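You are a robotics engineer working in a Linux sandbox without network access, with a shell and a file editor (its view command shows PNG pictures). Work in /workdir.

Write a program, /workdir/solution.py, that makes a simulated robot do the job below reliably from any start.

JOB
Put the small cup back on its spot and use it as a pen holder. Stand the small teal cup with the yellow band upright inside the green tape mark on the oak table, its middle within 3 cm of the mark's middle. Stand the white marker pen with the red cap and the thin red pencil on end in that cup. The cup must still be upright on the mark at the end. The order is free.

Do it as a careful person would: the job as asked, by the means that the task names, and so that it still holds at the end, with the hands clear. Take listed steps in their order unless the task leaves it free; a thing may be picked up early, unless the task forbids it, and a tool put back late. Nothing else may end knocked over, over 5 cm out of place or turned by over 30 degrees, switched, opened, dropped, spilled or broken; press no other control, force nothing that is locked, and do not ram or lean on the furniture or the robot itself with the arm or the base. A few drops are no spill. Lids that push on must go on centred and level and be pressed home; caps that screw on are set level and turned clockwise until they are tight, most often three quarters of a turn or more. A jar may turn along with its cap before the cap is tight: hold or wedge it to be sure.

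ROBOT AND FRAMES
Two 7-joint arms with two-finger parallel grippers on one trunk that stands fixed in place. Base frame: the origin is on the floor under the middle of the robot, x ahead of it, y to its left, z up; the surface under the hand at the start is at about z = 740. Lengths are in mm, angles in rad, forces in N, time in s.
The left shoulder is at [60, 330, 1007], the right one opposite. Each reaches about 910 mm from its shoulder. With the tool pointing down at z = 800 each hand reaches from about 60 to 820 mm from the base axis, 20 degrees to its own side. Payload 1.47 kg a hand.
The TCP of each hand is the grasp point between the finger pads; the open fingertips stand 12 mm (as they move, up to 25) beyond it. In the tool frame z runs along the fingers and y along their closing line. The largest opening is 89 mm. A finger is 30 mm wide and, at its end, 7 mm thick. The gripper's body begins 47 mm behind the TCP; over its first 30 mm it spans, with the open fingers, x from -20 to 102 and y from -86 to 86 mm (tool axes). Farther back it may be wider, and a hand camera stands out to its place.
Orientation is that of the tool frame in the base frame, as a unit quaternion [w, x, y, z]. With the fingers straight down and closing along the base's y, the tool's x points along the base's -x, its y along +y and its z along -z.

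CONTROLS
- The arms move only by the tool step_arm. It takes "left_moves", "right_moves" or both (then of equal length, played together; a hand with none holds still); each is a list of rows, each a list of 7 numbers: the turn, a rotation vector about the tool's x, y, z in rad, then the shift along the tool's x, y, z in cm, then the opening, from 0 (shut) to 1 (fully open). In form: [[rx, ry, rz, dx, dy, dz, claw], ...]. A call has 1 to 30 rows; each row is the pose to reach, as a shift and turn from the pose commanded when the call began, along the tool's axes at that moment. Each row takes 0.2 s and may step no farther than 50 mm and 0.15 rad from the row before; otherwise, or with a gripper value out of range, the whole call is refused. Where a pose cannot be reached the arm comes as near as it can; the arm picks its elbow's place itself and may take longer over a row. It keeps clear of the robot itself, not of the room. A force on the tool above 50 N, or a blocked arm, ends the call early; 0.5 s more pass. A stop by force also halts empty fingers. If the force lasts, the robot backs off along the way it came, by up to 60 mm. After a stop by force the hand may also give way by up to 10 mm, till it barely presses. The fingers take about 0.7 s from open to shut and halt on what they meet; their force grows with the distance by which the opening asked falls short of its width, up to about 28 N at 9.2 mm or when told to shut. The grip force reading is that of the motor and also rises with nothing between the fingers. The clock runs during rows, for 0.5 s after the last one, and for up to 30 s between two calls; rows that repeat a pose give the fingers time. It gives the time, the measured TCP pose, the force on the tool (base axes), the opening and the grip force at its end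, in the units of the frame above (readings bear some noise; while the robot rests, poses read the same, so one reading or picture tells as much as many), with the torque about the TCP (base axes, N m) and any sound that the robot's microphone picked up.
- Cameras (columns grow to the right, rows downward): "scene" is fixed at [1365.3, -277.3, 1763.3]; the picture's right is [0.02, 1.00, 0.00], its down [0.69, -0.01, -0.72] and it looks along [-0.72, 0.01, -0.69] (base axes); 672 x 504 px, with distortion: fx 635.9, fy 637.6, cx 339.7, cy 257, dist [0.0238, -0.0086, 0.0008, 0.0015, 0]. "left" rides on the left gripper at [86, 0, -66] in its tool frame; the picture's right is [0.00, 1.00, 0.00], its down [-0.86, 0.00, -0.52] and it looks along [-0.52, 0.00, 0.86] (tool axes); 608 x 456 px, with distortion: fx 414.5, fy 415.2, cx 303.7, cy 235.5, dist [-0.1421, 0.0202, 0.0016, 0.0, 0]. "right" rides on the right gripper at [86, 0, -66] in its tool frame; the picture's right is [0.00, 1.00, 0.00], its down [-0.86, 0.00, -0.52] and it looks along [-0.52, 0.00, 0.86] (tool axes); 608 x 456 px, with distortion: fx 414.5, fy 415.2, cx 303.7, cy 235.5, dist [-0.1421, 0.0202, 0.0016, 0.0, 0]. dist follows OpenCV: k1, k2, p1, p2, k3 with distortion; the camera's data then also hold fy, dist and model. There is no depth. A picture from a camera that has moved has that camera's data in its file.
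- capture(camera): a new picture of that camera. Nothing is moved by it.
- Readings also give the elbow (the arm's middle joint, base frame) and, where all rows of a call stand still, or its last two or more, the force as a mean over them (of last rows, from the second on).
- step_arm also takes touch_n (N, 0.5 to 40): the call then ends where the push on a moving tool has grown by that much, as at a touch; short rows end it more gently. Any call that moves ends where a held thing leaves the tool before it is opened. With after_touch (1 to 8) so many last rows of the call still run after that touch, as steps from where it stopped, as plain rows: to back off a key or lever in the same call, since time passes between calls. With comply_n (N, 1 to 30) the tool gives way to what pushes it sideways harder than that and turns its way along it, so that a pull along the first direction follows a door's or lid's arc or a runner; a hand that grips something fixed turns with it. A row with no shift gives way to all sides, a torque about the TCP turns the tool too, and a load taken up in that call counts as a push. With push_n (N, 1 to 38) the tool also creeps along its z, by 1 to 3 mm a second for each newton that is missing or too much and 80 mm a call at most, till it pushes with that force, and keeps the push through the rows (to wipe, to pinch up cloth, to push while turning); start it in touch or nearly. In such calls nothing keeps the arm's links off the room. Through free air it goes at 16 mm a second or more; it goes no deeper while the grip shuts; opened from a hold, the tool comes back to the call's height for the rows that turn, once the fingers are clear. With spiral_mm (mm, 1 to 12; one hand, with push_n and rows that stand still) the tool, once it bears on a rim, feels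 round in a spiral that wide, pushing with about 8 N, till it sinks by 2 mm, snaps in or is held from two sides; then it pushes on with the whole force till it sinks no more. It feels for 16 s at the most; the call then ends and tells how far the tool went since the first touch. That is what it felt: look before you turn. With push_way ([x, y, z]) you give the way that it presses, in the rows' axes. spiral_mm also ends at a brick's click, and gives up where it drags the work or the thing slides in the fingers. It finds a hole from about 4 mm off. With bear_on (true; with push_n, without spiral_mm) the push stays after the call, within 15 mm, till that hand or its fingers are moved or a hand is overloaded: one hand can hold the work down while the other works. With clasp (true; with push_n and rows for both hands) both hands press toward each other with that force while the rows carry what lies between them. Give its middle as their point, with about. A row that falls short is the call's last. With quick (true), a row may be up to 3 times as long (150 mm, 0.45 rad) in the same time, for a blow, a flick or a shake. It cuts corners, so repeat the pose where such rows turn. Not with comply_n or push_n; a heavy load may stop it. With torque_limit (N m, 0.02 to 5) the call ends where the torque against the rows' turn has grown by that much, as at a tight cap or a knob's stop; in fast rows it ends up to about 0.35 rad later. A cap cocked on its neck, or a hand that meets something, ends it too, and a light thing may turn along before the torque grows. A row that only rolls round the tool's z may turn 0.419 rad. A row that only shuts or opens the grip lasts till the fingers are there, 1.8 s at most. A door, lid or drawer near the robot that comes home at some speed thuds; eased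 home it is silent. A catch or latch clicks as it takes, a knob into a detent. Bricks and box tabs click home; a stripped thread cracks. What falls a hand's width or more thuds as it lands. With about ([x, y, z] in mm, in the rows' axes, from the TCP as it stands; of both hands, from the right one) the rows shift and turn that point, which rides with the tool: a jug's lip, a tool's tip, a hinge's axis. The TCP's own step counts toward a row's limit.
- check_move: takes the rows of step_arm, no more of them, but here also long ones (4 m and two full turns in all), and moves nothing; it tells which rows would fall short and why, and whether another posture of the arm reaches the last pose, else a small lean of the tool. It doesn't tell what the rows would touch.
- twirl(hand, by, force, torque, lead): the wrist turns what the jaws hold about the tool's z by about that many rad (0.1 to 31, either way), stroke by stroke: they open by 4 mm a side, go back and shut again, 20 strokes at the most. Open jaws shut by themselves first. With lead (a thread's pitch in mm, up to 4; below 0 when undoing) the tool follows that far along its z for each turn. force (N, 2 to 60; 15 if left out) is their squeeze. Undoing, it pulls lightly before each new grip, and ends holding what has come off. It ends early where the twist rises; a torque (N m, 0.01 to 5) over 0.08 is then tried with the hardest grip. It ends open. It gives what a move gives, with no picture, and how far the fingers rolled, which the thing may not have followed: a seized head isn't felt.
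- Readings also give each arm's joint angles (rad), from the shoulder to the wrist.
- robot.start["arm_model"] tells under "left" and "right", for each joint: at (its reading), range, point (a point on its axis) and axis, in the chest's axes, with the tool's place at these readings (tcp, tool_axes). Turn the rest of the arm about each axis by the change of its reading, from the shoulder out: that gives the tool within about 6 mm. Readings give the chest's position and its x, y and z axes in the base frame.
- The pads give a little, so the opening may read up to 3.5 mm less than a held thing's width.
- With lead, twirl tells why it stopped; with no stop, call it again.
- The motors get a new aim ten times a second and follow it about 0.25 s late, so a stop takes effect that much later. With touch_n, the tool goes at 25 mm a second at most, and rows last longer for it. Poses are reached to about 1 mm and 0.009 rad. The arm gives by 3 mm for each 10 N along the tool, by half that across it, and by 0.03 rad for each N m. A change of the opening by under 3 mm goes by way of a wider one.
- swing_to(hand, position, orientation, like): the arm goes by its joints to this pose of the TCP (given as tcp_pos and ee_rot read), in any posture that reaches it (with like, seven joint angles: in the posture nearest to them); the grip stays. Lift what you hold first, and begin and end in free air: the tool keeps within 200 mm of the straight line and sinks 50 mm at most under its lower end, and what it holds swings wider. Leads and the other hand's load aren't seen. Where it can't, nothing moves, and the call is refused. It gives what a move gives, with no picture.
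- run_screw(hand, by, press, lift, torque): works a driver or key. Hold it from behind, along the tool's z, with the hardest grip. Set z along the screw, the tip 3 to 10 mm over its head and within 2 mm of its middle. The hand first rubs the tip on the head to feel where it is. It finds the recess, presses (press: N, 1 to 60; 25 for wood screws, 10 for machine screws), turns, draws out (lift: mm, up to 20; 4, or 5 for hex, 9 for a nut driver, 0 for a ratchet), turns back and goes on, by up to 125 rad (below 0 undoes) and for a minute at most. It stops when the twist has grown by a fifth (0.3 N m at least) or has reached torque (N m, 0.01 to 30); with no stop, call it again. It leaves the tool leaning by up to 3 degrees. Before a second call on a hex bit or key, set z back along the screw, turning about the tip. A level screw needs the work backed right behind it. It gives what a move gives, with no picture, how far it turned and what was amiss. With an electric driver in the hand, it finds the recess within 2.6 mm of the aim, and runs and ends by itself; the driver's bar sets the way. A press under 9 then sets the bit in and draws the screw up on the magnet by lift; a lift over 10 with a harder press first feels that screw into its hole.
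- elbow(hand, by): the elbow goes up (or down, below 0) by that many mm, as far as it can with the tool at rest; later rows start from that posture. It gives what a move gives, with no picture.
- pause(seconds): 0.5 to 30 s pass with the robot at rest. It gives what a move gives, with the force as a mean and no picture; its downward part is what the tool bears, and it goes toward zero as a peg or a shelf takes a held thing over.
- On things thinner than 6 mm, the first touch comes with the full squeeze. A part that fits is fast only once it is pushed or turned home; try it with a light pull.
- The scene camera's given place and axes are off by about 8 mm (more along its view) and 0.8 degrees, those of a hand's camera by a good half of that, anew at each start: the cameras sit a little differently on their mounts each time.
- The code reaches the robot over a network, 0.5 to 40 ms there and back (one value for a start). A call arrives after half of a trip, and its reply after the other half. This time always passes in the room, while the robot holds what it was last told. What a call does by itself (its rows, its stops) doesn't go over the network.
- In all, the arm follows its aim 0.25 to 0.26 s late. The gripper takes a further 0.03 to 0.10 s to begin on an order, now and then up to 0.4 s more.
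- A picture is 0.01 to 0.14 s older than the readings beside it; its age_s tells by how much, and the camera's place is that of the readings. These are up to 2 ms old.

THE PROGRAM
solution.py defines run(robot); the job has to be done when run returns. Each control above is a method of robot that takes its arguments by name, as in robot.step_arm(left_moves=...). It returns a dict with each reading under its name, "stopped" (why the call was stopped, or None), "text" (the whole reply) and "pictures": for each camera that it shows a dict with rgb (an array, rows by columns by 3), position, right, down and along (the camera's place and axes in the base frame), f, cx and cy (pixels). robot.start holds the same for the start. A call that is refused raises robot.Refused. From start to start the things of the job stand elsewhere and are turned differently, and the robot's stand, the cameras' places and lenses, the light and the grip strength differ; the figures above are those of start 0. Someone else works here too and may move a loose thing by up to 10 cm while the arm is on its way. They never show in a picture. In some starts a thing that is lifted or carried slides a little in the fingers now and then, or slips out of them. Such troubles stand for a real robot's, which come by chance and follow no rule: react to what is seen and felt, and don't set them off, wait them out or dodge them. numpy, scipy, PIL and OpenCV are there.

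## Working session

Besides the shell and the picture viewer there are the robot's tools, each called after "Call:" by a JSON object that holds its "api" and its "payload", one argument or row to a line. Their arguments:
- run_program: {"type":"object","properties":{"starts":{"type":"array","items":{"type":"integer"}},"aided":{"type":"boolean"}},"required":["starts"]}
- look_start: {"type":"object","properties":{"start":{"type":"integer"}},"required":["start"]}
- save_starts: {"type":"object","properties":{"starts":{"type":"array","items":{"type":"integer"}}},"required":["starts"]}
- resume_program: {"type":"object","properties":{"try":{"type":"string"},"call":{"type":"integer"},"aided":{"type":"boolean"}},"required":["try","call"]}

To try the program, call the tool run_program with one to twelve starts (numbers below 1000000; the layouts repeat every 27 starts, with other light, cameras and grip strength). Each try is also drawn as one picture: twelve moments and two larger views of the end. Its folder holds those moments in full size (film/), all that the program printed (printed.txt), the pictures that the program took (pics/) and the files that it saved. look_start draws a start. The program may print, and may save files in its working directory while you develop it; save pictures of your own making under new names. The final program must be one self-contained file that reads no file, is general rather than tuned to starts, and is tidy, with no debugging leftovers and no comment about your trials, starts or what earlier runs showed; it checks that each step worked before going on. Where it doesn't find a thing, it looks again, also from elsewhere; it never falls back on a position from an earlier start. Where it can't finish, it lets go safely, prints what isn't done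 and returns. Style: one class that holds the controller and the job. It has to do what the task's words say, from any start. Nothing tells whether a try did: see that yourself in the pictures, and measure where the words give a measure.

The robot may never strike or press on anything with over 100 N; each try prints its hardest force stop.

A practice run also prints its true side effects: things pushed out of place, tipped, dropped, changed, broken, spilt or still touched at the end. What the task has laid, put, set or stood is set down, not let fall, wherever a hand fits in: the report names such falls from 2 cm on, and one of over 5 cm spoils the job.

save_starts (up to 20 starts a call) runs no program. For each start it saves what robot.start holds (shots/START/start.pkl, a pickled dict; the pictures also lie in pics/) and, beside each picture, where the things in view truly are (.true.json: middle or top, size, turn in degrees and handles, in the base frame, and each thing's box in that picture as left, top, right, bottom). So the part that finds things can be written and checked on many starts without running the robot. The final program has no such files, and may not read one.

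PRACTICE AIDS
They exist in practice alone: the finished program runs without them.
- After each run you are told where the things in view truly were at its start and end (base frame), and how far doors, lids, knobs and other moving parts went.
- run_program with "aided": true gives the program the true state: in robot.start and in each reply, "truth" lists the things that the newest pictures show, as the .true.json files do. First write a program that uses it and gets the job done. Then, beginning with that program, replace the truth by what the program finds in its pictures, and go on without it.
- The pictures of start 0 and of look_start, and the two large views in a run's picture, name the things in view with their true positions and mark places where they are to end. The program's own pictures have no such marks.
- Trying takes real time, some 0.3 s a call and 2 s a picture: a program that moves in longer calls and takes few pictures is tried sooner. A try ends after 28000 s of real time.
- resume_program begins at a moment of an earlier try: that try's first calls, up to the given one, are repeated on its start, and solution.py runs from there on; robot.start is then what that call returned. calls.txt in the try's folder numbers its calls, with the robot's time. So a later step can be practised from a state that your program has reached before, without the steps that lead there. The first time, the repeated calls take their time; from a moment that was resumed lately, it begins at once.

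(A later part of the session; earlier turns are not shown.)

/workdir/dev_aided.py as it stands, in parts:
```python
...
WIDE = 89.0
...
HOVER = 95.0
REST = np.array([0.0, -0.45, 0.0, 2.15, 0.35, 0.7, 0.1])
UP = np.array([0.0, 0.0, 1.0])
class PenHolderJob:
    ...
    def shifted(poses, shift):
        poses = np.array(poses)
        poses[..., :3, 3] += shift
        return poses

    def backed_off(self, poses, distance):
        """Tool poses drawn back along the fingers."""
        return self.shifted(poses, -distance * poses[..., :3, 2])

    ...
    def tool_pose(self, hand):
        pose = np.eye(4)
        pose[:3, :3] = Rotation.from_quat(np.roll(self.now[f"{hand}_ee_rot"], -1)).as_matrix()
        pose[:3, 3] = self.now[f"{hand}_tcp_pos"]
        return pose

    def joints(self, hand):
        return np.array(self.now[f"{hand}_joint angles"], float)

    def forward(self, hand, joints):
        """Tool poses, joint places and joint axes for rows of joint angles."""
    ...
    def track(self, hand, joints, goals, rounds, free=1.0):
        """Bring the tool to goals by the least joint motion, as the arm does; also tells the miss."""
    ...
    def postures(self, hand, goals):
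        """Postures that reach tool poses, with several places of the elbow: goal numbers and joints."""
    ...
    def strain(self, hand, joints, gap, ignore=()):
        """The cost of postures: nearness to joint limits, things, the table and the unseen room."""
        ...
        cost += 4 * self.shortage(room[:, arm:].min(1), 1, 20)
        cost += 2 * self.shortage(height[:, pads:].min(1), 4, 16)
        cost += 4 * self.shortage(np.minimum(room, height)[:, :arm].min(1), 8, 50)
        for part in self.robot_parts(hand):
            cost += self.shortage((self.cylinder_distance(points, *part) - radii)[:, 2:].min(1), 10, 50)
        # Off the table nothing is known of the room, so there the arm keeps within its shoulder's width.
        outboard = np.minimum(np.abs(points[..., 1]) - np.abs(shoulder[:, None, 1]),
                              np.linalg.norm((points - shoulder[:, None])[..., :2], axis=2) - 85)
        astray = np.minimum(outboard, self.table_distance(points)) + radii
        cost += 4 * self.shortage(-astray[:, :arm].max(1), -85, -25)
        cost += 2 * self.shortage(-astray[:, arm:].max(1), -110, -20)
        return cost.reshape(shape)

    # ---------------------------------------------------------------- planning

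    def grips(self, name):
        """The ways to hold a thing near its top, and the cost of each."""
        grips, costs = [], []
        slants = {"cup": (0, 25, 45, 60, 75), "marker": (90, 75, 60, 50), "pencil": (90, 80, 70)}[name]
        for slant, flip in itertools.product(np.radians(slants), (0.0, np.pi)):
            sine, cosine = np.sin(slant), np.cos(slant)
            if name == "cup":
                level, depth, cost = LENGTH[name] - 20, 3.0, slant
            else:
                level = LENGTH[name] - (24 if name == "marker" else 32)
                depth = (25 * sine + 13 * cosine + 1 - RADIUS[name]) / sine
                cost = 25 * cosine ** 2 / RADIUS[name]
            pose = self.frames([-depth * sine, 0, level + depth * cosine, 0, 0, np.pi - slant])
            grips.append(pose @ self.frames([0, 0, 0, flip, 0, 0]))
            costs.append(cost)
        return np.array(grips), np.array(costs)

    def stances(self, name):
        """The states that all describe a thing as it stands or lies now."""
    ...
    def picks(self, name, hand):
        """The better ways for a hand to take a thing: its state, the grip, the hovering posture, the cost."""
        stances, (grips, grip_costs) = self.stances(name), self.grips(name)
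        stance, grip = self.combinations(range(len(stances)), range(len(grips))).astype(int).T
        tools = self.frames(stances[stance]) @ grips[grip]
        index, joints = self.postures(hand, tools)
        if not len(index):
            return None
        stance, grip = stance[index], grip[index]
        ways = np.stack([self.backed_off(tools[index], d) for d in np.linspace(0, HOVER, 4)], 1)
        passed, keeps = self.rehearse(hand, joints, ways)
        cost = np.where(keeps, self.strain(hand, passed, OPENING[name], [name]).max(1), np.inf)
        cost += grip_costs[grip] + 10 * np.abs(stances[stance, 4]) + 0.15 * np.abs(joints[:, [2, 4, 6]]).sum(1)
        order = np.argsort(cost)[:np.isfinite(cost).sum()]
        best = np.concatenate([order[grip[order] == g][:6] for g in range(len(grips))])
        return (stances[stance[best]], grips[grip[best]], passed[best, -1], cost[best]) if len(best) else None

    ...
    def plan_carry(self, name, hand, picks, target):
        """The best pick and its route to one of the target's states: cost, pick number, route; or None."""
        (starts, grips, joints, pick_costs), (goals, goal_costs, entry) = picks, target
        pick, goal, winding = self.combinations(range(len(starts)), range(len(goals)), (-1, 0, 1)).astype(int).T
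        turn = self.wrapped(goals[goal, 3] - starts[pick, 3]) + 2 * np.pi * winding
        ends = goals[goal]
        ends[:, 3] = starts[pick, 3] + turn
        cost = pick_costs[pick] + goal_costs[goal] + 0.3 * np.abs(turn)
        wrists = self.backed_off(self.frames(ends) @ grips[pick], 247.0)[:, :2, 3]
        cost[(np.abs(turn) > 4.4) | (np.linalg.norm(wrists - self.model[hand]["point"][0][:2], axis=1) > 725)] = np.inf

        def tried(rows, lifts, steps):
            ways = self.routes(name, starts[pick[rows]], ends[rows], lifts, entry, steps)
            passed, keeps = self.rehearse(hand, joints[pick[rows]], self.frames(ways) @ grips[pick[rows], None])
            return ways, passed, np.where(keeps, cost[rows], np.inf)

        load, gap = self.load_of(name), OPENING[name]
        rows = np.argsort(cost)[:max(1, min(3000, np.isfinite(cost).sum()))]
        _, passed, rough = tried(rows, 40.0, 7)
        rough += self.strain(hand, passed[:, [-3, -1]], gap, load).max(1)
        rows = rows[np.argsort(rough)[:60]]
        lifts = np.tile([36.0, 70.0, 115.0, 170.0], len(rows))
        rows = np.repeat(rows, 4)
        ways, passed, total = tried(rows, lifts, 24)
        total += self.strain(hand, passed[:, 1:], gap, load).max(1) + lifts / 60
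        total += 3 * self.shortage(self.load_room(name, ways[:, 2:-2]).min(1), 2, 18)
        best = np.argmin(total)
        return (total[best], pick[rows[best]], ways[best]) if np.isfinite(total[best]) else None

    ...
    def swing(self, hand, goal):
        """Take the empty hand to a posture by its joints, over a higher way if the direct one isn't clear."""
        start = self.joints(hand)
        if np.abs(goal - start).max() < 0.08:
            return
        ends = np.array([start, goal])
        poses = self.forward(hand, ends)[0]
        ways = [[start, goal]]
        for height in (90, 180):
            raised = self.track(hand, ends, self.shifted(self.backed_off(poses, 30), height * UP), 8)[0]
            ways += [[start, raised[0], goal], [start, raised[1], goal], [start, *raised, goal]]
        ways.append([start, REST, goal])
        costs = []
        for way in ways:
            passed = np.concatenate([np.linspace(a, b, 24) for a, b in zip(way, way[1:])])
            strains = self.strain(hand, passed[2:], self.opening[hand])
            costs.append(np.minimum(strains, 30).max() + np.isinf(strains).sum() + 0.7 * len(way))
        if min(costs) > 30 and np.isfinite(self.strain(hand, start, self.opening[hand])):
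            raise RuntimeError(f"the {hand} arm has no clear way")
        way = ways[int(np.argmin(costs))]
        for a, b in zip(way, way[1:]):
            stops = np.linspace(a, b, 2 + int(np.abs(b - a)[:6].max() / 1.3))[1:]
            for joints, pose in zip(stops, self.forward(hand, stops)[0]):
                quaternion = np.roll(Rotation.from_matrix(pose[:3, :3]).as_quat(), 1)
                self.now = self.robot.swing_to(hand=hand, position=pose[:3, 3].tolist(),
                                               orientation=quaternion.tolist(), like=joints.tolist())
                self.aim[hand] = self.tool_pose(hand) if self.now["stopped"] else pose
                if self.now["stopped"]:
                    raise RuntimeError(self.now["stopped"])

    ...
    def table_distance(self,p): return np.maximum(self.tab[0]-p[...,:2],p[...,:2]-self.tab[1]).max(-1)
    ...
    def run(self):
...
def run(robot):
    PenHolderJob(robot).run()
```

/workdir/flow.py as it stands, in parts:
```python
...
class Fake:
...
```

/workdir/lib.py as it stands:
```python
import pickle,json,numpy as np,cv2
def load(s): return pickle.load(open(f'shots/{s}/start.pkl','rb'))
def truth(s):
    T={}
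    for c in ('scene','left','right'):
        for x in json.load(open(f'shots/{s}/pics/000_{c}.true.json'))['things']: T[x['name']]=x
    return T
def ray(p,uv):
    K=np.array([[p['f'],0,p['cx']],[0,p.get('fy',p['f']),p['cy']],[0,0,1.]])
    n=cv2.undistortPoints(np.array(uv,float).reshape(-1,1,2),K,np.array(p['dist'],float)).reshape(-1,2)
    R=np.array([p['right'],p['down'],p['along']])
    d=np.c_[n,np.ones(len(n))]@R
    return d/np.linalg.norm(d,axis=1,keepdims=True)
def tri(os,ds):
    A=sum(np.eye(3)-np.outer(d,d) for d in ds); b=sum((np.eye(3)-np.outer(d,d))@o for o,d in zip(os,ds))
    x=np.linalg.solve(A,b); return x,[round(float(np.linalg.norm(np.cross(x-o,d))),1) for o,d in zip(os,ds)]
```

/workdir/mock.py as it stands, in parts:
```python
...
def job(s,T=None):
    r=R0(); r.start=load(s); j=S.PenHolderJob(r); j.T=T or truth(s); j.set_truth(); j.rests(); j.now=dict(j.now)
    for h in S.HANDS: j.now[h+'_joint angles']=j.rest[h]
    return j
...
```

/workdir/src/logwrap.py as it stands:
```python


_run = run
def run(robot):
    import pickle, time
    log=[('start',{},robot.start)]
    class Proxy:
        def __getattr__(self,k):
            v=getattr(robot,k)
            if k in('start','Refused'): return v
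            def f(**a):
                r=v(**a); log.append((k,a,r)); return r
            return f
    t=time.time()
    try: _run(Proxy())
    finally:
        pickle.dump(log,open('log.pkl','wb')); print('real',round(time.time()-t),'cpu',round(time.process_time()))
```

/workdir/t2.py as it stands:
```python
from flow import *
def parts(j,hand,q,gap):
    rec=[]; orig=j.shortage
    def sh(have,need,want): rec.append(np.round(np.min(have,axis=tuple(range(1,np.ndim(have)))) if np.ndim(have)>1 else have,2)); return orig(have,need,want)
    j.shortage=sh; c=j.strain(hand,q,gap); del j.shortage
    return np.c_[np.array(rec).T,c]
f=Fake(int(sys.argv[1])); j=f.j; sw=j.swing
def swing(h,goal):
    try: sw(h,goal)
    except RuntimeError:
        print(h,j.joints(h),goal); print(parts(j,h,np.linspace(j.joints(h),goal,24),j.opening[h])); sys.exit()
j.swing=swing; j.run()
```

View /workdir/start0/pics/000_scene.png

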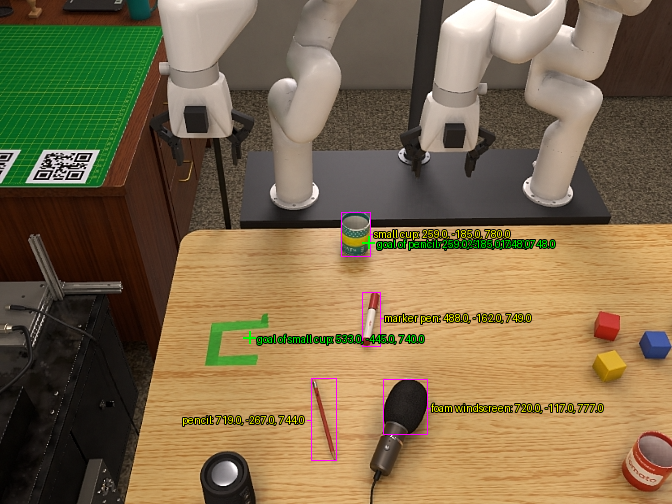

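```bash
cd /workdir && export OMP_NUM_THREADS=1 && sed -i 's/^j.swing=swing; j.run()/take=j.take\ndef tk(name,*a): f.taking=name; return take(name,*a)\nj.take=tk; j.swing=swing; j.run()/' t2.py && python t2.py 1; python t2.py 2
```

```text
lowered cup -14.0
right [ 0.37  0.97 -0.84  1.15  0.52  1.7  -0.4 ] [ 0.   -0.45  0.    2.15  0.35  0.7   0.1 ]
[[  0.7   39.27 117.73 252.38 494.94 151.93 471.11 464.21 447.24 -26.48  39.96   0.  ]
 [  0.74  49.05 127.89 264.87 497.48 150.93 474.01 461.85 450.94 -28.79  36.33   0.02]
 [  0.79  58.96 138.34 277.56 500.29 150.31 476.56 460.28 455.49 -31.1   33.73   0.04]
 [  0.83  69.15 149.16 288.55 503.3  150.06 478.72 459.47 460.8  -33.38  32.14   0.08]
 [  0.87  79.73 160.4  293.9  506.46 150.2  480.47 459.34 466.77 -35.63  31.51   0.13]
 [  0.92  90.66 172.14 299.01 509.71 150.71 481.79 459.83 473.32 -39.28  31.81   0.23]
 [  0.96 101.91 184.4  303.87 512.99 150.15 482.68 460.85 480.35 -51.3   32.99   0.77]
 [  1.   113.84 197.23 308.46 516.24 150.13 483.13 462.32 487.78 -63.96  34.97   1.69]
 [  1.05 126.47 210.62 312.76 519.4  150.73 483.14 464.13 495.53 -77.23  35.73   3.03]
 [  1.09 139.83 224.57 316.74 522.41 151.95 482.73 466.18 503.51 -91.08  35.25    inf]
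 [  1.14 153.89 239.06 320.39 525.24 153.75 481.92 468.36 511.67 -95.89  35.93    inf]
 [  1.18 168.62 254.05 323.7  527.82 156.12 480.73 470.57 519.93 -94.59  37.71    inf]
 [  1.22 183.95 269.48 326.64 530.11 159.01 479.18 472.71 519.81 -82.2   40.54   3.63]
 [  1.27 199.75 285.28 329.21 532.07 162.35 477.32 474.68 511.37 -70.07  44.37   2.26]
 [  1.31 215.88 301.36 331.38 533.66 166.07 475.19 476.38 502.89 -58.49  49.16   1.25]
 [  1.35 232.25 317.63 333.15 534.85 170.02 472.81 477.74 494.48 -47.87  54.85   0.58]
 [  1.31 248.75 333.98 334.5  535.6  173.52 470.24 478.67 486.22 -53.85  61.39   0.92]
 [  1.27 265.26 350.3  335.43 535.9  175.12 467.51 479.13 478.22 -71.43  68.74   2.4 ]
 [  1.23 281.68 366.46 335.92 535.73 175.89 464.67 479.06 470.54 -72.84  76.85   2.54]
 [  1.18 297.87 382.35 335.96 535.06 175.79 461.76 478.42 463.26 -69.33  85.66   2.18]
 [  1.14 313.8  397.86 335.56 533.9  174.83 458.82 477.2  456.46 -65.27  95.13   1.8 ]
 [  1.1  329.52 412.85 334.71 532.24 172.99 455.89 475.38 450.17 -60.67 105.2    1.41]
 [  1.05 344.97 427.23 333.41 530.09 170.52 453.   472.98 444.43 -57.1  100.52   1.14]
 [  1.01 360.07 440.88 331.65 527.45 167.76 450.17 470.02 439.26 -62.2   78.74   1.54]]
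lowered cup -14.0
left [ 0.19  0.59 -0.06  1.54  0.04  1.01 -0.58] [ 0.   -0.45  0.    2.15  0.35  0.7   0.1 ]
[[  1.09  42.7  126.59 205.77 496.6  150.09 462.73 443.47 380.39 -35.79  58.45   0.13]
 [  1.12  58.89 144.18 211.   499.3  150.46 463.18 445.06 381.48 -39.98  53.84   0.25]
 [  1.15  75.6  161.75 216.18 501.96 151.12 463.44 446.8  383.28 -50.26  49.24   0.71]
 [  1.17  92.54 179.27 221.28 504.56 152.07 463.53 448.67 385.77 -60.94  44.67   1.44]
 [  1.2  109.57 196.72 226.31 507.08 153.3  463.46 450.63 388.9  -72.    40.15   2.45]
 [  1.23 126.62 213.51 231.25 509.5  154.79 463.24 452.65 392.65 -83.42  35.7    3.79]
 [  1.25 143.63 229.94 236.1  511.82 156.52 462.89 454.69 396.96 -87.49  31.34    inf]
 [  1.28 159.93 246.   240.85 514.03 158.47 462.42 456.72 401.8  -90.11  27.09    inf]
 [  1.31 175.76 261.66 245.49 516.11 160.63 461.84 458.71 407.11 -92.55  22.95    inf]
 [  1.33 191.31 276.93 250.03 518.05 162.96 461.17 460.64 410.45 -81.89  18.95   3.6 ]
 [  1.35 206.57 291.77 254.45 519.84 165.42 460.42 462.47 407.62 -71.06  15.09   2.36]
 [  1.32 221.53 306.17 258.75 521.48 167.96 459.62 464.18 405.6  -60.5   11.39   1.4 ]
 [  1.3  236.2  320.12 262.93 522.96 170.52 458.76 465.75 404.37 -50.41   7.87   0.72]
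 [  1.27 250.57 333.61 266.98 524.26 173.   457.88 467.16 403.95 -41.07   4.53   0.29]
 [  1.25 264.63 346.62 270.89 525.4  175.   456.98 468.39 404.32 -41.46   1.38   0.3 ]
 [  1.22 278.39 359.14 274.67 526.36 176.42 456.07 469.42 405.46 -43.26  -1.57   0.37]
 [  1.19 291.85 371.17 278.3  527.14 177.26 455.18 470.26 407.36 -44.85  -4.32   0.44]
 [  1.17 304.99 382.7  281.79 527.73 177.51 454.31 470.87 409.98 -46.22  -6.85   0.5 ]
 [  1.14 317.83 393.72 285.13 528.14 177.17 453.47 471.27 413.29 -47.39  -9.17   0.56]
 [  1.11 330.36 404.23 288.32 528.36 176.24 452.67 471.44 417.26 -48.33 -11.69   0.6 ]
 [  1.09 336.32 414.23 291.35 528.4  174.72 451.93 471.39 421.84 -49.06 -14.9    0.64]
 [  1.06 341.26 423.7  294.23 528.26 172.64 451.24 471.11 426.99 -49.57 -17.87   0.67]
 [  1.04 346.   432.66 296.95 527.93 170.29 450.62 470.62 432.67 -51.96 -20.61   0.81]
 [  1.01 348.39 441.11 299.5  527.43 167.81 450.06 469.91 438.84 -62.15 -23.11   1.54]]
```

```bash
cd /workdir && export OMP_NUM_THREADS=1 && python - <<'E'
s=open('src/motion.py').read()
old=s[s.index("        ends = np.array([start, goal])\n"):s.index("        costs = []\n        for way in ways:")]
new='''        ends = np.array([start, goal])
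        poses = self.backed_off(self.forward(hand, ends)[0], 30)
        raised = [self.track(hand, ends, self.shifted(poses, height * UP), 8)[0] for height in (90, 180)]
        ways = []
        for first, last in itertools.product([[start]] + [[start, a] for a, _ in raised],
                                             [[goal]] + [[b, goal] for _, b in raised]):
            inboard = (first[-1] + last[0]) / 2 + [0.25, 0, 0, 0, 0, 0, 0]
            ways += [first + last, first + [inboard] + last]
'''
s=s.replace(old,new)
open('src/motion.py','w').write(s)
E
cat src/head.py src/motion.py src/aided.py > dev_aided.py; (python flow.py $(seq 0 13) > f1.txt &  python flow.py $(seq 14 26) > f2.txt; wait); cat f1.txt f2.txt
```

```text
[[   0.72    0.12    0.68  553.09]
 [   0.35   -0.91   -0.22  295.32]
 [   0.59    0.4    -0.7  1201.85]
 [   0.      0.      0.      1.  ]] [ 570.38  340.4  1298.91    1.  ] [ 0.21 -0.37 -0.9   0.  ]
0 cR mR pR t 103 pole 73 lim 0.26 dev 90 sink 27 cpu 4 ['done']
[[   0.72    0.12    0.68  553.09]
 [   0.35   -0.91   -0.22  295.32]
 [   0.59    0.4    -0.7  1201.85]
 [   0.      0.      0.      1.  ]] [ 570.38  340.4  1298.91    1.  ] [ 0.21 -0.37 -0.9   0.  ]Traceback (most recent call last):
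  File "/workdir/flow.py", line 52, in <module>
    for s in map(int,sys.argv[1:]): flow(s)
                                    ~~~~^^^
  File "/workdir/flow.py", line 46, in flow
    with contextlib.redirect_stdout(o): f.j.run()
                                        ~~~~~~~^^
  File "/workdir/dev_aided.py", line 582, in run
    for h in HANDS: self.swing(h,self.rest[h])
                    ~~~~~~~~~~^^^^^^^^^^^^^^^^
  File "/workdir/dev_aided.py", line 402, in swing
    raise RuntimeError(f"the {hand} arm has no clear way")
RuntimeError: the left arm has no clear way
Traceback (most recent call last):
  File "/workdir/dev_aided.py", line 590, in run
    elif not self.in_cup('marker'): self.bring('marker',self.target_cup)
                                    ~~~~~~~~~~^^^^^^^^^^^^^^^^^^^^^^^^^^
  File "/workdir/dev_aided.py", line 553, in bring
    self.let_go()
    ~~~~~~~~~~~^^
  File "/workdir/dev_aided.py", line 540, in let_go
    self.move(hand, [self.backed_off(self.aim[hand], 70)], speed=80)
    ~~~~~~~~~^^^^^^^^^^^^^^^^^^^^^^^^^^^^^^^^^^^^^^^^^^^^^^^^^^^^^^^
  File "/workdir/dev_aided.py", line 439, in move
    raise RuntimeError(self.now["stopped"] or f"the {hand} hand fell short of its way")
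RuntimeError: the right hand fell short of its way

During handling of the above exception, another exception occurred:

Traceback (most recent call last):
  File "/workdir/flow.py", line 52, in <module>
    for s in map(int,sys.argv[1:]): flow(s)
                                    ~~~~^^^
  File "/workdir/flow.py", line 46, in flow
    with contextlib.redirect_stdout(o): f.j.run()
                                        ~~~~~~~^^
  File "/workdir/dev_aided.py", line 598, in run
    if self.aim[h][2,3]<850: self.move(h,[self.backed_off(self.aim[h],70)])
                             ~~~~~~~~~^^^^^^^^^^^^^^^^^^^^^^^^^^^^^^^^^^^^^
  File "/workdir/dev_aided.py", line 439, in move
    raise RuntimeError(self.now["stopped"] or f"the {hand} hand fell short of its way")
RuntimeError: the right hand fell short of its way
```

```bash
cd /workdir && export OMP_NUM_THREADS=1 && python t2.py 14; cat > t3.py <<'E'
from flow import *
f=Fake(int(sys.argv[1])); j=f.j; mv=j.move
def move(h,p,**k):
    q=j.joints(h); a=j.aim[h].copy()
    try: return mv(h,p,**k)
    except RuntimeError as e:
        print(e,h,q,j.joints(h),a,p[-1],j.tool_pose(h),sep='\n'); sys.exit()
take=j.take
def tk(name,*a): f.taking=name; return take(name,*a)
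j.take=tk; j.move=move; j.run()
E
python t3.py 1; python - <<'E'
from lib import *
np.set_printoptions(precision=2,suppress=True,linewidth=200)
for s in range(40):
    d=load(s); print(s,np.array(d['left_tcp_pos']).round(),np.array(d['right_tcp_pos']).round(),np.array(d['left_joint angles']),np.array(d['right_joint angles']), d['chest position'])
print(d['arm_model']['left']['range'])
E
```

```text
left [ 1.1  -0.4  -0.41  1.94 -0.15  1.57 -2.42] [ 0.   -0.45  0.    2.15  0.35  0.7   0.1 ]
[[  0.64 227.72 392.63 310.48 421.58 163.96 370.43 399.35 568.31 -79.68 106.56   3.32]
 [  0.75 227.06 392.03 311.37 425.49 164.11 372.29 403.96 572.91 -78.95 105.11   3.23]
 [  0.86 226.69 391.51 312.22 421.46 164.27 368.06 399.1  579.91 -78.22 104.94   3.15]
 [  0.97 226.66 391.22 313.01 419.59 164.43 365.82 396.03 589.27 -77.48 106.     3.06]
 [  1.08 227.04 391.23 313.75 420.21 164.6  365.91 395.14 597.06 -76.74 108.21   2.97]
 [  1.12 227.92 391.58 314.43 423.56 164.76 368.58 396.72 590.92 -75.99 106.08   2.89]
 [  1.15 229.28 392.35 315.06 429.78 164.93 374.   400.99 586.87 -75.23  96.45   2.8 ]
 [  1.16 230.88 393.57 315.62 438.94 165.09 382.24 408.09 585.25 -74.47  86.74   2.72]
 [  1.15 233.12 395.31 316.13 450.97 165.26 393.26 418.03 586.33 -73.71  76.97   2.64]
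 [  1.14 236.11 397.59 316.56 465.73 165.43 406.93 430.71 590.33 -72.95  67.14   2.55]
 [  1.13 239.94 400.44 316.94 482.97 165.61 423.04 445.94 597.35 -72.18  57.28   2.47]
 [  1.12 244.71 403.89 317.24 502.41 165.78 440.92 463.46 607.4  -71.41  47.39   2.39]
 [  1.11 250.49 407.94 317.48 522.25 165.95 447.14 474.64 620.41 -70.64  37.5    2.31]
 [  1.1  257.33 412.59 317.65 525.67 166.12 453.35 480.74 636.21 -69.87  27.6    2.24]
 [  1.09 265.27 417.83 317.75 531.17 166.3  459.56 486.84 654.56 -69.1   17.72   2.16]
 [  1.08 274.29 423.61 317.78 538.88 166.47 465.75 492.93 675.15 -68.33   7.88   2.09]
 [  1.07 284.38 429.91 317.73 548.87 166.65 471.64 499.02 688.35 -67.56  -1.92   2.01]
 [  1.06 295.48 436.68 317.61 554.98 166.82 467.26 505.11 693.33 -66.8  -11.66   1.94]
 [  1.05 307.53 441.95 317.42 550.6  167.   462.77 511.22 700.67 -66.03 -21.33   1.87]
 [  1.05 320.43 442.05 317.16 546.12 167.17 458.2  511.89 710.45 -65.27 -30.9    1.83]
 [  1.04 334.1  441.92 316.82 541.56 167.35 453.54 507.28 722.66 -69.54 -40.37   2.31]
 [  1.03 348.41 441.63 316.41 536.93 167.52 448.82 502.58 737.25 -75.6  -49.71   3.06]
 [  1.02 355.31 441.22 315.92 532.25 167.7  444.04 497.8  754.09 -81.6  -58.92   3.93]
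 [  1.01 360.79 440.79 315.36 527.51 167.85 439.23 492.95 765.54 -87.55 -67.98    inf]]
lowered cup -14.0
lowered marker -14.0
the right hand fell short of its way
right
[ 0.64  1.37 -0.79  0.98 -0.33  1.88 -1.01]
[ 0.39  1.71 -0.94  0.09 -0.2   2.33 -1.17]
[[   0.07    0.87   -0.5   584.97]
 [   0.12   -0.5    -0.86 -390.78]
 [  -0.99    0.     -0.14  841.81]
 [   0.      0.      0.      1.  ]]
[[   0.07    0.87   -0.5   619.63]
 [   0.12   -0.5    -0.86 -330.75]
 [  -0.99    0.     -0.14  851.58]
 [   0.      0.      0.      1.  ]]
[[   0.05    0.87   -0.49  589.84]
 [   0.15   -0.49   -0.86 -334.56]
 [  -0.99   -0.03   -0.16  843.91]
 [   0.      0.      0.      1.  ]]
0 [ 390.  -36. 1060.] [ 430. -463. 1121.] [ 0.76  0.04  0.08  1.72 -0.    1.38 -2.3 ] [-1.24 -0.38  0.7   1.87  0.25  1.57  2.57] [0.1, -0.1, 1007.0]
1 [ 499.   21. 1092.] [ 348. -305. 1120.] [ 0.29  0.23  0.39  1.42 -0.09  1.51 -2.47] [ 1.17 -0.86 -0.6   2.12 -0.45  1.77 -2.49] [0.1, 0.0, 1007.0]
2 [ 433.  314. 1063.] [ 515.  -89. 1049.] [ 0.83 -0.46 -0.62  2.11 -0.27  1.42 -2.85] [ 0.09  0.13  0.43  1.66 -0.06  1.36 -2.62] [-0.1, 0.2, 1007.2]
3 [ 392.  -12. 1141.] [ 357. -452. 1142.] [ 0.68  0.03  0.13  1.51 -0.    1.6  -2.34] [-1.1  -0.58  0.47  1.99  0.25  1.68  2.46] [-0.1, 0.1, 1006.8]
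4 [ 367.  138. 1088.] [ 437. -152. 1041.] [ 1.11 -0.44 -0.42  2.07 -0.18  1.47 -2.4 ] [ 1.47 -0.36 -0.89  2.04 -0.28  1.34 -2.46] [0.1, -0.1, 1006.9]
5 [ 421.  192. 1085.] [ 441. -140. 1040.] [ 1.24 -0.43 -0.69  2.01 -0.27  1.48 -2.52] [ 1.26 -0.25 -0.72  2.02 -0.17  1.31 -2.54] [-0.1, 0.0, 1006.9]
6 [ 398.  235. 1096.] [ 460. -657. 1085.] [ 1.47 -0.73 -0.79  2.05 -0.49  1.64 -2.36] [-0.48  0.14 -0.23  1.54  0.03  1.47  2.43] [-0.2, -0.0, 1007.0]
7 [ 390.  -37. 1050.] [ 385. -421. 1087.] [ 0.76  0.05  0.08  1.75 -0.    1.35 -2.3 ] [-1.07 -0.6   0.57  2.14  0.31  1.53  2.55] [0.2, -0.1, 1007.0]
8 [ 422.  190. 1061.] [ 418. -198. 1045.] [ 0.67 -0.32 -0.26  2.08 -0.08  1.37 -2.7 ] [ 1.42 -0.55 -0.84  2.13 -0.41  1.41 -2.42] [-0.2, -0.0, 1007.0]
9 [ 359.  292. 1086.] [ 383.  -80. 1114.] [ 1.15 -0.83 -0.63  2.2  -0.45  1.65 -2.49] [ 0.75 -0.23 -0.08  1.86 -0.02  1.51 -2.47] [-0.0, 0.0, 1007.2]
10 [ 382.  262. 1115.] [ 385.  -72. 1079.] [ 1.46 -0.83 -0.74  2.04 -0.53  1.75 -2.33] [ 0.64 -0.22  0.03  1.95  0.01  1.41 -2.48] [0.0, -0.1, 1006.9]
11 [ 363.  147. 1113.] [ 371. -126. 1112.] [ 0.96 -0.43 -0.31  2.02 -0.13  1.54 -2.46] [ 0.98 -0.37 -0.32  1.97 -0.11  1.52 -2.45] [0.1, 0.2, 1007.0]
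12 [ 426.  321. 1068.] [ 386.  -68. 1099.] [-1.   -0.59  0.77  2.11  0.4   1.49  2.78] [ 0.67 -0.2   0.01  1.87  0.    1.47 -2.47] [-0.1, 0.0, 1007.1]
13 [ 364.  144. 1141.] [ 366. -139. 1110.] [ 1.05 -0.41 -0.37  1.91 -0.14  1.62 -2.44] [ 1.   -0.41 -0.34  2.01 -0.13  1.53 -2.45] [0.1, 0.1, 1007.1]
14 [ 368.  134. 1126.] [ 339. -618. 1104.] [ 1.1  -0.4  -0.41  1.94 -0.15  1.57 -2.42] [-0.8  -0.26  0.    1.92  0.    1.48  2.34] [-0.0, 0.1, 1007.0]
15 [ 401.  230. 1035.] [ 521.  -89. 1037.] [ 1.3  -0.65 -0.77  2.23 -0.44  1.42 -2.44] [ 0.07  0.15  0.45  1.67 -0.07  1.33 -2.61] [-0.1, -0.0, 1006.9]
16 [ 460.  332. 1055.] [ 456.  -77. 1042.] [-1.02 -0.43  0.83  2.05  0.32  1.4   2.85] [ 0.5  -0.03  0.07  1.86  0.    1.31 -2.58] [0.1, 0.0, 1007.0]
17 [ 327.  216. 1127.] [ 383.  -83. 1135.] [ 1.1  -0.7  -0.42  2.11 -0.27  1.68 -2.4 ] [ 0.74 -0.22 -0.08  1.79 -0.02  1.57 -2.47] [-0.2, 0.0, 1007.1]
18 [ 429.  173. 1036.] [ 359. -157. 1119.] [ 0.69 -0.27 -0.25  2.12 -0.07  1.29 -2.68] [ 1.12 -0.49 -0.43  2.02 -0.2   1.58 -2.4 ] [0.0, -0.1, 1007.0]
19 [ 345.  185. 1136.] [ 378. -104. 1103.] [ 1.11 -0.57 -0.42  2.02 -0.23  1.66 -2.41] [ 0.81 -0.29 -0.15  1.95 -0.04  1.48 -2.48] [0.1, -0.2, 1007.0]
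20 [ 337.  199. 1140.] [ 436. -155. 1038.] [ 1.11 -0.62 -0.42  2.03 -0.24  1.68 -2.41] [ 1.48 -0.38 -0.89  2.06 -0.3   1.34 -2.45] [0.1, -0.1, 1006.9]
21 [ 364.  144. 1122.] [ 372. -124. 1106.] [ 0.95 -0.41 -0.3   1.98 -0.12  1.56 -2.47] [ 0.98 -0.37 -0.32  1.99 -0.11  1.5  -2.45] [0.1, -0.2, 1007.0]
22 [ 362.  288. 1111.] [ 384.  -76. 1115.] [ 1.42 -0.93 -0.7   2.1  -0.56  1.81 -2.33] [ 0.64 -0.21  0.02  1.84  0.01  1.51 -2.48] [0.0, 0.2, 1007.0]
23 [ 423.  326. 1058.] [ 496.    4. 1048.] [ 0.93 -0.56 -0.7   2.15 -0.35  1.44 -2.79] [ 0.36  0.26  0.35  1.5  -0.09  1.4  -2.43] [-0.0, -0.1, 1006.8]
24 [ 378.  268. 1065.] [ 374. -116. 1097.] [ 1.13 -0.73 -0.65  2.23 -0.41  1.53 -2.51] [ 0.98 -0.35 -0.31  2.   -0.1   1.48 -2.44] [0.0, -0.1, 1007.0]
25 [ 366.  140. 1084.] [ 347. -180. 1104.] [ 1.07 -0.44 -0.4   2.09 -0.17  1.46 -2.42] [ 1.1  -0.58 -0.43  2.12 -0.23  1.56 -2.41] [0.2, -0.0, 1007.1]
26 [ 357.  160. 1113.] [ 361. -151. 1092.] [ 1.09 -0.5  -0.41  2.04 -0.19  1.56 -2.42] [ 1.02 -0.47 -0.36  2.09 -0.16  1.49 -2.44] [-0.1, 0.1, 1006.9]
27 [ 388.  -52. 1049.] [ 394. -409. 1088.] [ 0.66  0.08  0.21  1.71 -0.02  1.35 -2.27] [-1.07 -0.59  0.6   2.12  0.32  1.53  2.58] [0.0, 0.0, 1006.9]
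28 [ 391.  -15. 1135.] [ 357. -294. 1122.] [ 0.72  0.03  0.09  1.52 -0.    1.59 -2.33] [ 1.31 -0.88 -0.65  2.08 -0.5   1.79 -2.41] [-0.1, -0.1, 1007.0]
29 [ 393.  244. 1120.] [ 442. -139. 1058.] [ 1.49 -0.75 -0.77  1.99 -0.5   1.72 -2.35] [ 1.45 -0.29 -0.86  1.97 -0.23  1.37 -2.48] [0.0, -0.0, 1006.9]
30 [ 392.    1. 1133.] [ 432. -458. 1133.] [ 0.71 -0.01  0.07  1.58  0.    1.57 -2.36] [-1.23 -0.37  0.7   1.83  0.24  1.6   2.58] [-0.1, -0.0, 1007.1]
31 [ 369.  132. 1101.] [ 444. -131. 1042.] [ 0.93 -0.39 -0.28  2.02 -0.11  1.49 -2.47] [ 1.01 -0.18 -0.48  2.   -0.09  1.31 -2.59] [0.0, -0.0, 1006.9]
32 [ 371.  126. 1094.] [ 359. -156. 1135.] [ 0.93 -0.38 -0.28  2.04 -0.1   1.47 -2.46] [ 1.13 -0.47 -0.43  1.96 -0.19  1.62 -2.41] [0.0, 0.0, 1006.9]
33 [ 416.  204. 1060.] [ 380.  -96. 1102.] [ 1.48 -0.61 -0.85  2.1  -0.45  1.48 -2.38] [ 0.81 -0.28 -0.15  1.94 -0.04  1.48 -2.47] [-0.1, -0.1, 1006.8]
34 [ 463.   -4. 1050.] [ 373. -521. 1090.] [ 0.55  0.15  0.16  1.62 -0.02  1.37 -2.43] [-1.03 -0.41  0.38  2.06  0.15  1.47  2.45] [0.1, -0.1, 1006.9]
35 [ 431.  168. 1040.] [ 377. -107. 1116.] [ 1.12 -0.32 -0.61  2.09 -0.19  1.32 -2.57] [ 0.81 -0.3  -0.16  1.92 -0.05  1.52 -2.48] [0.0, -0.2, 1007.0]
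36 [ 384.  257. 1081.] [ 452.  -98. 1033.] [ 1.43 -0.84 -0.77  2.14 -0.55  1.66 -2.33] [ 0.53 -0.08  0.    1.94  0.    1.28 -2.61] [-0.2, -0.0, 1007.0]
37 [ 346.  183. 1123.] [ 373. -120. 1072.] [ 1.11 -0.58 -0.43  2.06 -0.23  1.62 -2.41] [ 0.95 -0.36 -0.29  2.09 -0.1   1.41 -2.45] [-0.2, -0.1, 1007.1]
38 [ 406.  222. 1058.] [ 361. -153. 1120.] [ 0.65 -0.41 -0.28  2.17 -0.11  1.37 -2.73] [ 1.12 -0.47 -0.43  2.   -0.19  1.57 -2.41] [0.1, 0.2, 1006.9]
39 [ 401.  232. 1085.] [ 453.  -97. 1034.] [ 1.46 -0.72 -0.8   2.08 -0.49  1.61 -2.36] [ 0.53 -0.08  0.    1.93  0.    1.28 -2.61] [0.0, -0.1, 1007.2]
[[-3.05433, 3.05433], [-2.02458, 2.05949], [-3.05433, 3.05433], [-0.05236, 3.15905], [-3.05433, 3.05433], [-1.65806, 3.10669], [-3.05433, 3.05433]]
```

```bash
cd /workdir && export OMP_NUM_THREADS=1 && cat > t4.py <<'E'
from flow import *
j=job(14); j.table_distance=lambda p: np.full(p.shape[:-1],999.)
for q in ([0,-.45,0,2.15,.35,.7,.1],[.15,-.45,0,2.15,.15,.8,0],[.2,-.45,0,2.15,.1,.85,0],[.2,-.45,0,2.15,.1,.85,-.2],[.2,-.4,0,2.05,.1,.9,.2],[.25,-.35,0,2.0,.05,.9,.25],[.2,-.35,0,1.95,.1,.95,.2]):
    q=np.array(q); p=j.forward('left',q[None])[0][0]; c=(p@[86,0,-66,1])[:3]; R=p[:3,:3]@np.array([[0,1,0],[-.856,0,-.517],[-.517,0,.856]]).T
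    j.now['right_joint angles']=q
    d=np.array([[-.8,-.6,1],[.8,-.6,1],[.8,.58,1],[-.8,.58,1]])@R.T
    print(q,j.strain('left',q,89),p[:3,3],c,R[:,2],R[:,0],'\n   ',(c+d*(740-c[2])/d[:,2:])[:,:2].round().tolist())
E
python t4.py; python - <<'E'
from lib import *
np.set_printoptions(precision=2,suppress=True,linewidth=200)
for s in range(30):
    d=load(s)['pictures']['scene']; T=truth(s); print(s,np.round(d['position']),np.array(d['along']),round(d['f']),[np.round(T[k].get('centre',T[k].get('top'))[:2]).astype(int).tolist() for k in('green tape mark','small cup','marker pen','pencil')])
E
```

```text
[ 0.   -0.45  0.    2.15  0.35  0.7   0.1 ] inf [ 552.93  295.54 1201.78] [ 570.21  340.65 1298.82] [ 0.21 -0.37 -0.9 ] [ 0.12 -0.91  0.4 ] 
    [[913.0, 570.0], [1568.0, -771.0], [352.0, -671.0], [379.0, 445.0]]
[ 0.15 -0.45  0.    2.15  0.15  0.8   0.  ] 1.5443266581190456 [ 530.02  240.34 1175.52] [ 561.33  251.84 1278.67] [ 0.08 -0.16 -0.98] [-0.13 -0.98  0.15] 
    [[959.0, 538.0], [939.0, -423.0], [211.0, -261.0], [378.0, 574.0]]
[ 0.2  -0.45  0.    2.15  0.1   0.85  0.  ] 1.5443266581190467 [ 518.15  223.48 1164.58] [ 554.08  227.06 1266.8 ] [ 0.03 -0.11 -0.99] [-0.18 -0.98  0.1 ] 
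    [[940.0, 513.0], [833.0, -366.0], [169.0, -211.0], [366.0, 601.0]]
[ 0.2  -0.45  0.    2.15  0.1   0.85 -0.2 ] 1.5443266581190467 [ 518.15  223.48 1164.58] [ 549.51  210.52 1267.54] [ 0.06 -0.01 -1.  ] [-0.35 -0.94 -0.01] 
    [[1043.0, 507.0], [734.0, -311.0], [162.0, -72.0], [440.0, 699.0]]
[ 0.2  -0.4   0.    2.05  0.1   0.9   0.2 ] 0.7378640035261835 [ 530.02  219.97 1185.72] [ 567.78  240.29 1285.29] [ 0.02 -0.21 -0.98] [-0.02 -0.98  0.21] 
    [[873.0, 512.0], [977.0, -443.0], [184.0, -408.0], [311.0, 516.0]]
[ 0.25 -0.35  0.    2.    0.05  0.9   0.25] 0.25531989436858704 [ 539.83  200.08 1188.1 ] [ 577.62  217.72 1288.17] [ 0.02 -0.19 -0.98] [-0.03 -0.98  0.19] 
    [[893.0, 502.0], [971.0, -445.0], [195.0, -400.0], [321.0, 513.0]]
[ 0.2  -0.35  0.    1.95  0.1   0.95  0.2 ] 0.2553198943685798 [ 541.2   216.64 1206.01] [ 579.04  236.8  1305.58] [ 0.02 -0.21 -0.98] [-0.03 -0.98  0.21] 
    [[898.0, 517.0], [1000.0, -475.0], [177.0, -434.0], [314.0, 524.0]]
0 [1365. -277. 1763.] [-0.72  0.01 -0.69] 636 [[533, -445], [259, -185], [488, -162], [719, -267]]
1 [ 862. -221. 1661.] [-0.54  0.05 -0.84] 554 [[583, -395], [375, -177], [329, 16], [523, -133]]
2 [ 885. -463. 1535.] [-0.37  0.54 -0.76] 493 [[667, 245], [607, 5], [803, -120], [543, 287]]
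3 [1076. -499. 1457.] [-0.71  0.25 -0.66] 508 [[633, -445], [379, -257], [372, -6], [641, -182]]
4 [1461. -238. 1764.] [-0.69  0.15 -0.7 ] 676 [[617, 195], [579, 61], [785, -282], [416, 16]]
5 [ 978.  504. 1479.] [-0.45 -0.58 -0.68] 676 [[617, 194], [550, 114], [774, -269], [603, -87]]
6 [1046. -372. 1736.] [-0.56  0.15 -0.82] 494 [[617, 245], [647, -115], [783, -84], [430, 271]]
7 [1072. -223. 1492.] [-0.68 -0.01 -0.73] 532 [[583, -394], [582, -298], [306, -188], [730, -266]]
8 [1026. -635. 1810.] [-0.37  0.53 -0.77] 676 [[617, 195], [883, -70], [637, -79], [474, 148]]
9 [1044.  -34. 1663.] [-0.55  0.06 -0.83] 541 [[617, 195], [596, 269], [737, -239], [386, 69]]
10 [1097. -182. 1501.] [-0.65  0.28 -0.7 ] 552 [[617, 244], [787, 85], [670, -138], [583, 341]]
11 [ 737.  533. 1582.] [-0.24 -0.57 -0.79] 555 [[617, 244], [625, 82], [711, -251], [669, -67]]
12 [ 998.  240. 1570.] [-0.56 -0.12 -0.82] 566 [[617, 195], [772, 149], [711, 12], [437, 237]]
13 [ 801.  701. 1391.] [-0.33 -0.76 -0.56] 609 [[617, 195], [612, -138], [784, -70], [406, 58]]
14 [ 847. -882. 1483.] [-0.45  0.69 -0.56] 587 [[667, 195], [679, -141], [786, -137], [491, 54]]
15 [ 981.  430. 1541.] [-0.5  -0.45 -0.74] 676 [[617, 194], [673, 172], [754, -69], [430, 133]]
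16 [ 999.   38. 1616.] [-0.6 -0.  -0.8] 646 [[617, 195], [595, 286], [635, -238], [430, 197]]
17 [ 775.  589. 1510.] [-0.3  -0.64 -0.7 ] 583 [[617, 194], [799, 176], [526, 66], [476, 219]]
18 [ 648. -643. 1348.] [-0.18  0.79 -0.59] 676 [[617, 194], [629, -89], [714, -88], [476, 53]]
19 [ 993. -500. 1490.] [-0.45  0.55 -0.7 ] 449 [[617, 194], [779, 84], [755, -242], [550, 60]]
20 [1104.  293. 1431.] [-0.68 -0.35 -0.64] 619 [[617, 195], [574, 191], [683, -209], [699, 33]]
21 [1081. -368. 1598.] [-0.5   0.34 -0.8 ] 438 [[617, 194], [597, 44], [852, -247], [663, -40]]
22 [ 989. -505. 1400.] [-0.56  0.55 -0.62] 482 [[617, 194], [639, 240], [643, -238], [478, 231]]
23 [ 895.  475. 1475.] [-0.54 -0.41 -0.73] 652 [[617, 244], [597, 200], [611, 82], [443, 291]]
24 [ 989.  -79. 1563.] [-0.55  0.14 -0.82] 558 [[617, 194], [645, 67], [699, -47], [462, 133]]
25 [ 914.  566. 1511.] [-0.42 -0.62 -0.66] 614 [[617, 194], [687, -101], [791, -236], [428, 127]]
26 [1121.  323. 1352.] [-0.73 -0.4  -0.56] 629 [[617, 195], [713, -113], [590, 14], [469, 198]]
27 [ 884.  136. 1603.] [-0.5  -0.37 -0.78] 599 [[533, -444], [259, -185], [488, -162], [719, -267]]
28 [ 576. -900. 1379.] [-0.21  0.77 -0.6 ] 553 [[583, -395], [375, -177], [329, 16], [523, -133]]
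29 [ 930.  791. 1356.] [-0.4  -0.76 -0.5 ] 666 [[667, 245], [607, 5], [803, -120], [543, 287]]
```

```bash
cd /workdir && export OMP_NUM_THREADS=1 && python - <<'E'
s=open('src/head.py').read()
s=s.replace("REST = np.array([0.0, -0.45, 0.0, 2.15, 0.35, 0.7, 0.1])","REST = np.array([0.2, -0.35, 0.0, 1.95, 0.1, 0.95, 0.15])")
open('src/head.py','w').write(s)
s=open('src/motion.py').read()
s=s.replace("self.move(hand, [self.backed_off(self.aim[hand], 70)], speed=80)","self.move(hand, [self.shifted(self.aim[hand], 75 * UP)], speed=80)")
open('src/motion.py','w').write(s)
s=open('src/aided.py').read()
s=s.replace("self.move(h,[self.backed_off(self.aim[h],70)])","self.move(h,[self.shifted(self.aim[h],75*UP)])")
open('src/aided.py','w').write(s)
E
cat src/head.py src/motion.py src/aided.py > dev_aided.py; (python flow.py $(seq 0 13) > f1.txt &  python flow.py $(seq 14 26) > f2.txt; wait); cat f1.txt f2.txt | grep -v '^ *\['
```

```text
0 cR mR pR t 101 pole 73 lim 0.37 dev 67 sink 5 cpu 4 ['done']
1 cR mR pR t 97 pole 56 lim 0.58 dev 99 sink 36 cpu 4 ['done']
2 cL mR mL pL t 125 pole 292 lim 0.58 dev 52 sink 16 cpu 5 ['done']
3 cR mR pR t 99 pole 6 lim 0.56 dev 67 sink 9 cpu 3 ['done']
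4 cL mR pL t 100 pole 295 lim 0.76 dev 28 sink 0 cpu 3 ['done']
5 cL mR pR t 101 pole 269 lim 0.6 dev 50 sink 41 cpu 4 ['done']
6 cL mR mL pR pR pR pR pR t 90 pole 297 lim 0.89 dev 60 sink 0 cpu 9 ['TROUBLE 90.2 the right arm has no clear way', 'TROUBLE 90.2 the right arm has no clear way']
7 cR mR pR t 100 pole 52 lim 0.36 dev 86 sink 6 cpu 4 ['done']
8 cR mR pL t 104 pole 246 lim 0.65 dev 36 sink 0 cpu 3 ['done']
9 cL mR pL t 97 pole 259 lim 0.77 dev 44 sink 5 cpu 4 ['done']
10 cL mR pL t 100 pole 225 lim 0.64 dev 72 sink 5 cpu 3 ['done']
11 cL mR pL t 98 pole 269 lim 0.94 dev 26 sink 0 cpu 4 ['done']
12 cL mL pL t 102 pole 164 lim 0.58 dev 41 sink 4 cpu 4 ['done']
13 cL mL pL t 97 pole 256 lim 0.58 dev 77 sink 5 cpu 4 ['done']
14 cL mR mL pL t 125 pole 299 lim 0.75 dev 68 sink 7 cpu 5 ['done']
15 cL mL pL t 99 pole 207 lim 0.68 dev 37 sink 9 cpu 4 ['done']
16 cL mR pL t 96 pole 281 lim 0.63 dev 36 sink 9 cpu 4 ['done']
17 cL mR pL t 107 pole 127 lim 0.53 dev 44 sink 4 cpu 3 ['done']
18 cL mR pL t 102 pole 292 lim 0.51 dev 43 sink 0 cpu 4 ['done']
19 cL mR pL t 99 pole 195 lim 0.78 dev 39 sink 0 cpu 3 ['done']
20 cL mR pL t 101 pole 257 lim 0.74 dev 30 sink 7 cpu 4 ['done']
21 cL mR pL t 102 pole 275 lim 0.5 dev 38 sink 0 cpu 4 ['done']
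22 cL mR pL t 93 pole 231 lim 0.75 dev 60 sink 1 cpu 4 ['done']
23 cL mL pL t 97 pole 257 lim 0.42 dev 37 sink 12 cpu 4 ['done']
24 cL mL pL t 99 pole 257 lim 0.75 dev 40 sink 0 cpu 4 ['done']
25 cR mR pL t 106 pole 257 lim 0.44 dev 102 sink 5 cpu 3 ['done']
26 cR mL pR pR pR pR pR pR t 66 pole 291 lim 0.94 dev 77 sink 0 cpu 9 ['TROUBLE 65.7 the right arm has no clear way', 'TROUBLE 65.7 the right arm has no clear way']
```

```bash
cd /workdir && export OMP_NUM_THREADS=1 && python - <<'E'
s=open('src/motion.py').read()
s=s.replace("np.minimum(outboard, self.table_distance(points)) + radii","np.minimum(outboard, self.table_distance(points) + 50) + radii")
s=s.replace('''    # ---------------------------------------------------------------- planning
''','''    def strain_from_rest(self, hand, joints):
        """A rough cost of the ways between the resting posture and other postures."""
        return np.minimum(self.strain(hand, np.linspace(REST, joints, 7)[1:-2], WIDE).max(0), 12)

    # ---------------------------------------------------------------- planning
''')
s=s.replace('''        cost += grip_costs[grip] + 10 * np.abs(stances[stance, 4]) + 0.15 * np.abs(joints[:, [2, 4, 6]]).sum(1)
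''','''        cost += grip_costs[grip] + 10 * np.abs(stances[stance, 4]) + 0.15 * np.abs(joints[:, [2, 4, 6]]).sum(1)
        cost += self.strain_from_rest(hand, passed[:, -1])
''')
s=s.replace('''        rough += self.strain(hand, passed[:, [-3, -1]], gap, load).max(1)
''','''        rough += self.strain(hand, passed[:, [-3, -1]], gap, load).max(1)
''')
s=s.replace('''.max(1) + lifts / 60
''','''.max(1) + lifts / 60
        total += self.strain_from_rest(hand, passed[:, -3])
''')
open('src/motion.py','w').write(s)
E
cat src/head.py src/motion.py src/aided.py > dev_aided.py; (python flow.py 0 1 3 7 2 > f1.txt &  python flow.py 6 14 26 8 25 > f2.txt; wait); cat f1.txt f2.txt | grep -v '^ *\['; cat dev_aided.py src/logwrap.py > solution.py
```

```text
0 cR mR pR t 103 pole 70 lim 0.41 dev 78 sink 29 cpu 4 ['done']
1 cR mR pR t 103 pole 54 lim 0.59 dev 82 sink 70 cpu 5 ['done']
3 cR mR pR t 103 pole 6 lim 0.59 dev 82 sink 46 cpu 4 ['done']
7 cR mR pR t 104 pole 57 lim 0.31 dev 86 sink 10 cpu 4 ['done']
2 cL mR mL pL t 134 pole 296 lim 0.57 dev 40 sink 24 cpu 5 ['done']
6 cL mR mL pR pR pR pR pR t 96 pole 300 lim 0.73 dev 81 sink 16 cpu 10 ['TROUBLE 95.8 the right arm has no clear way', 'TROUBLE 95.8 the right arm has no clear way']
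14 cL mR mL pL t 130 pole 296 lim 0.42 dev 87 sink 24 cpu 6 ['done']
26 cL mL pL t 105 pole 304 lim 0.58 dev 55 sink 19 cpu 4 ['done']
8 cR mL pL t 106 pole 246 lim 0.46 dev 55 sink 38 cpu 4 ['done']
25 cL mR pL t 105 pole 296 lim 0.44 dev 51 sink 11 cpu 3 ['done']
```

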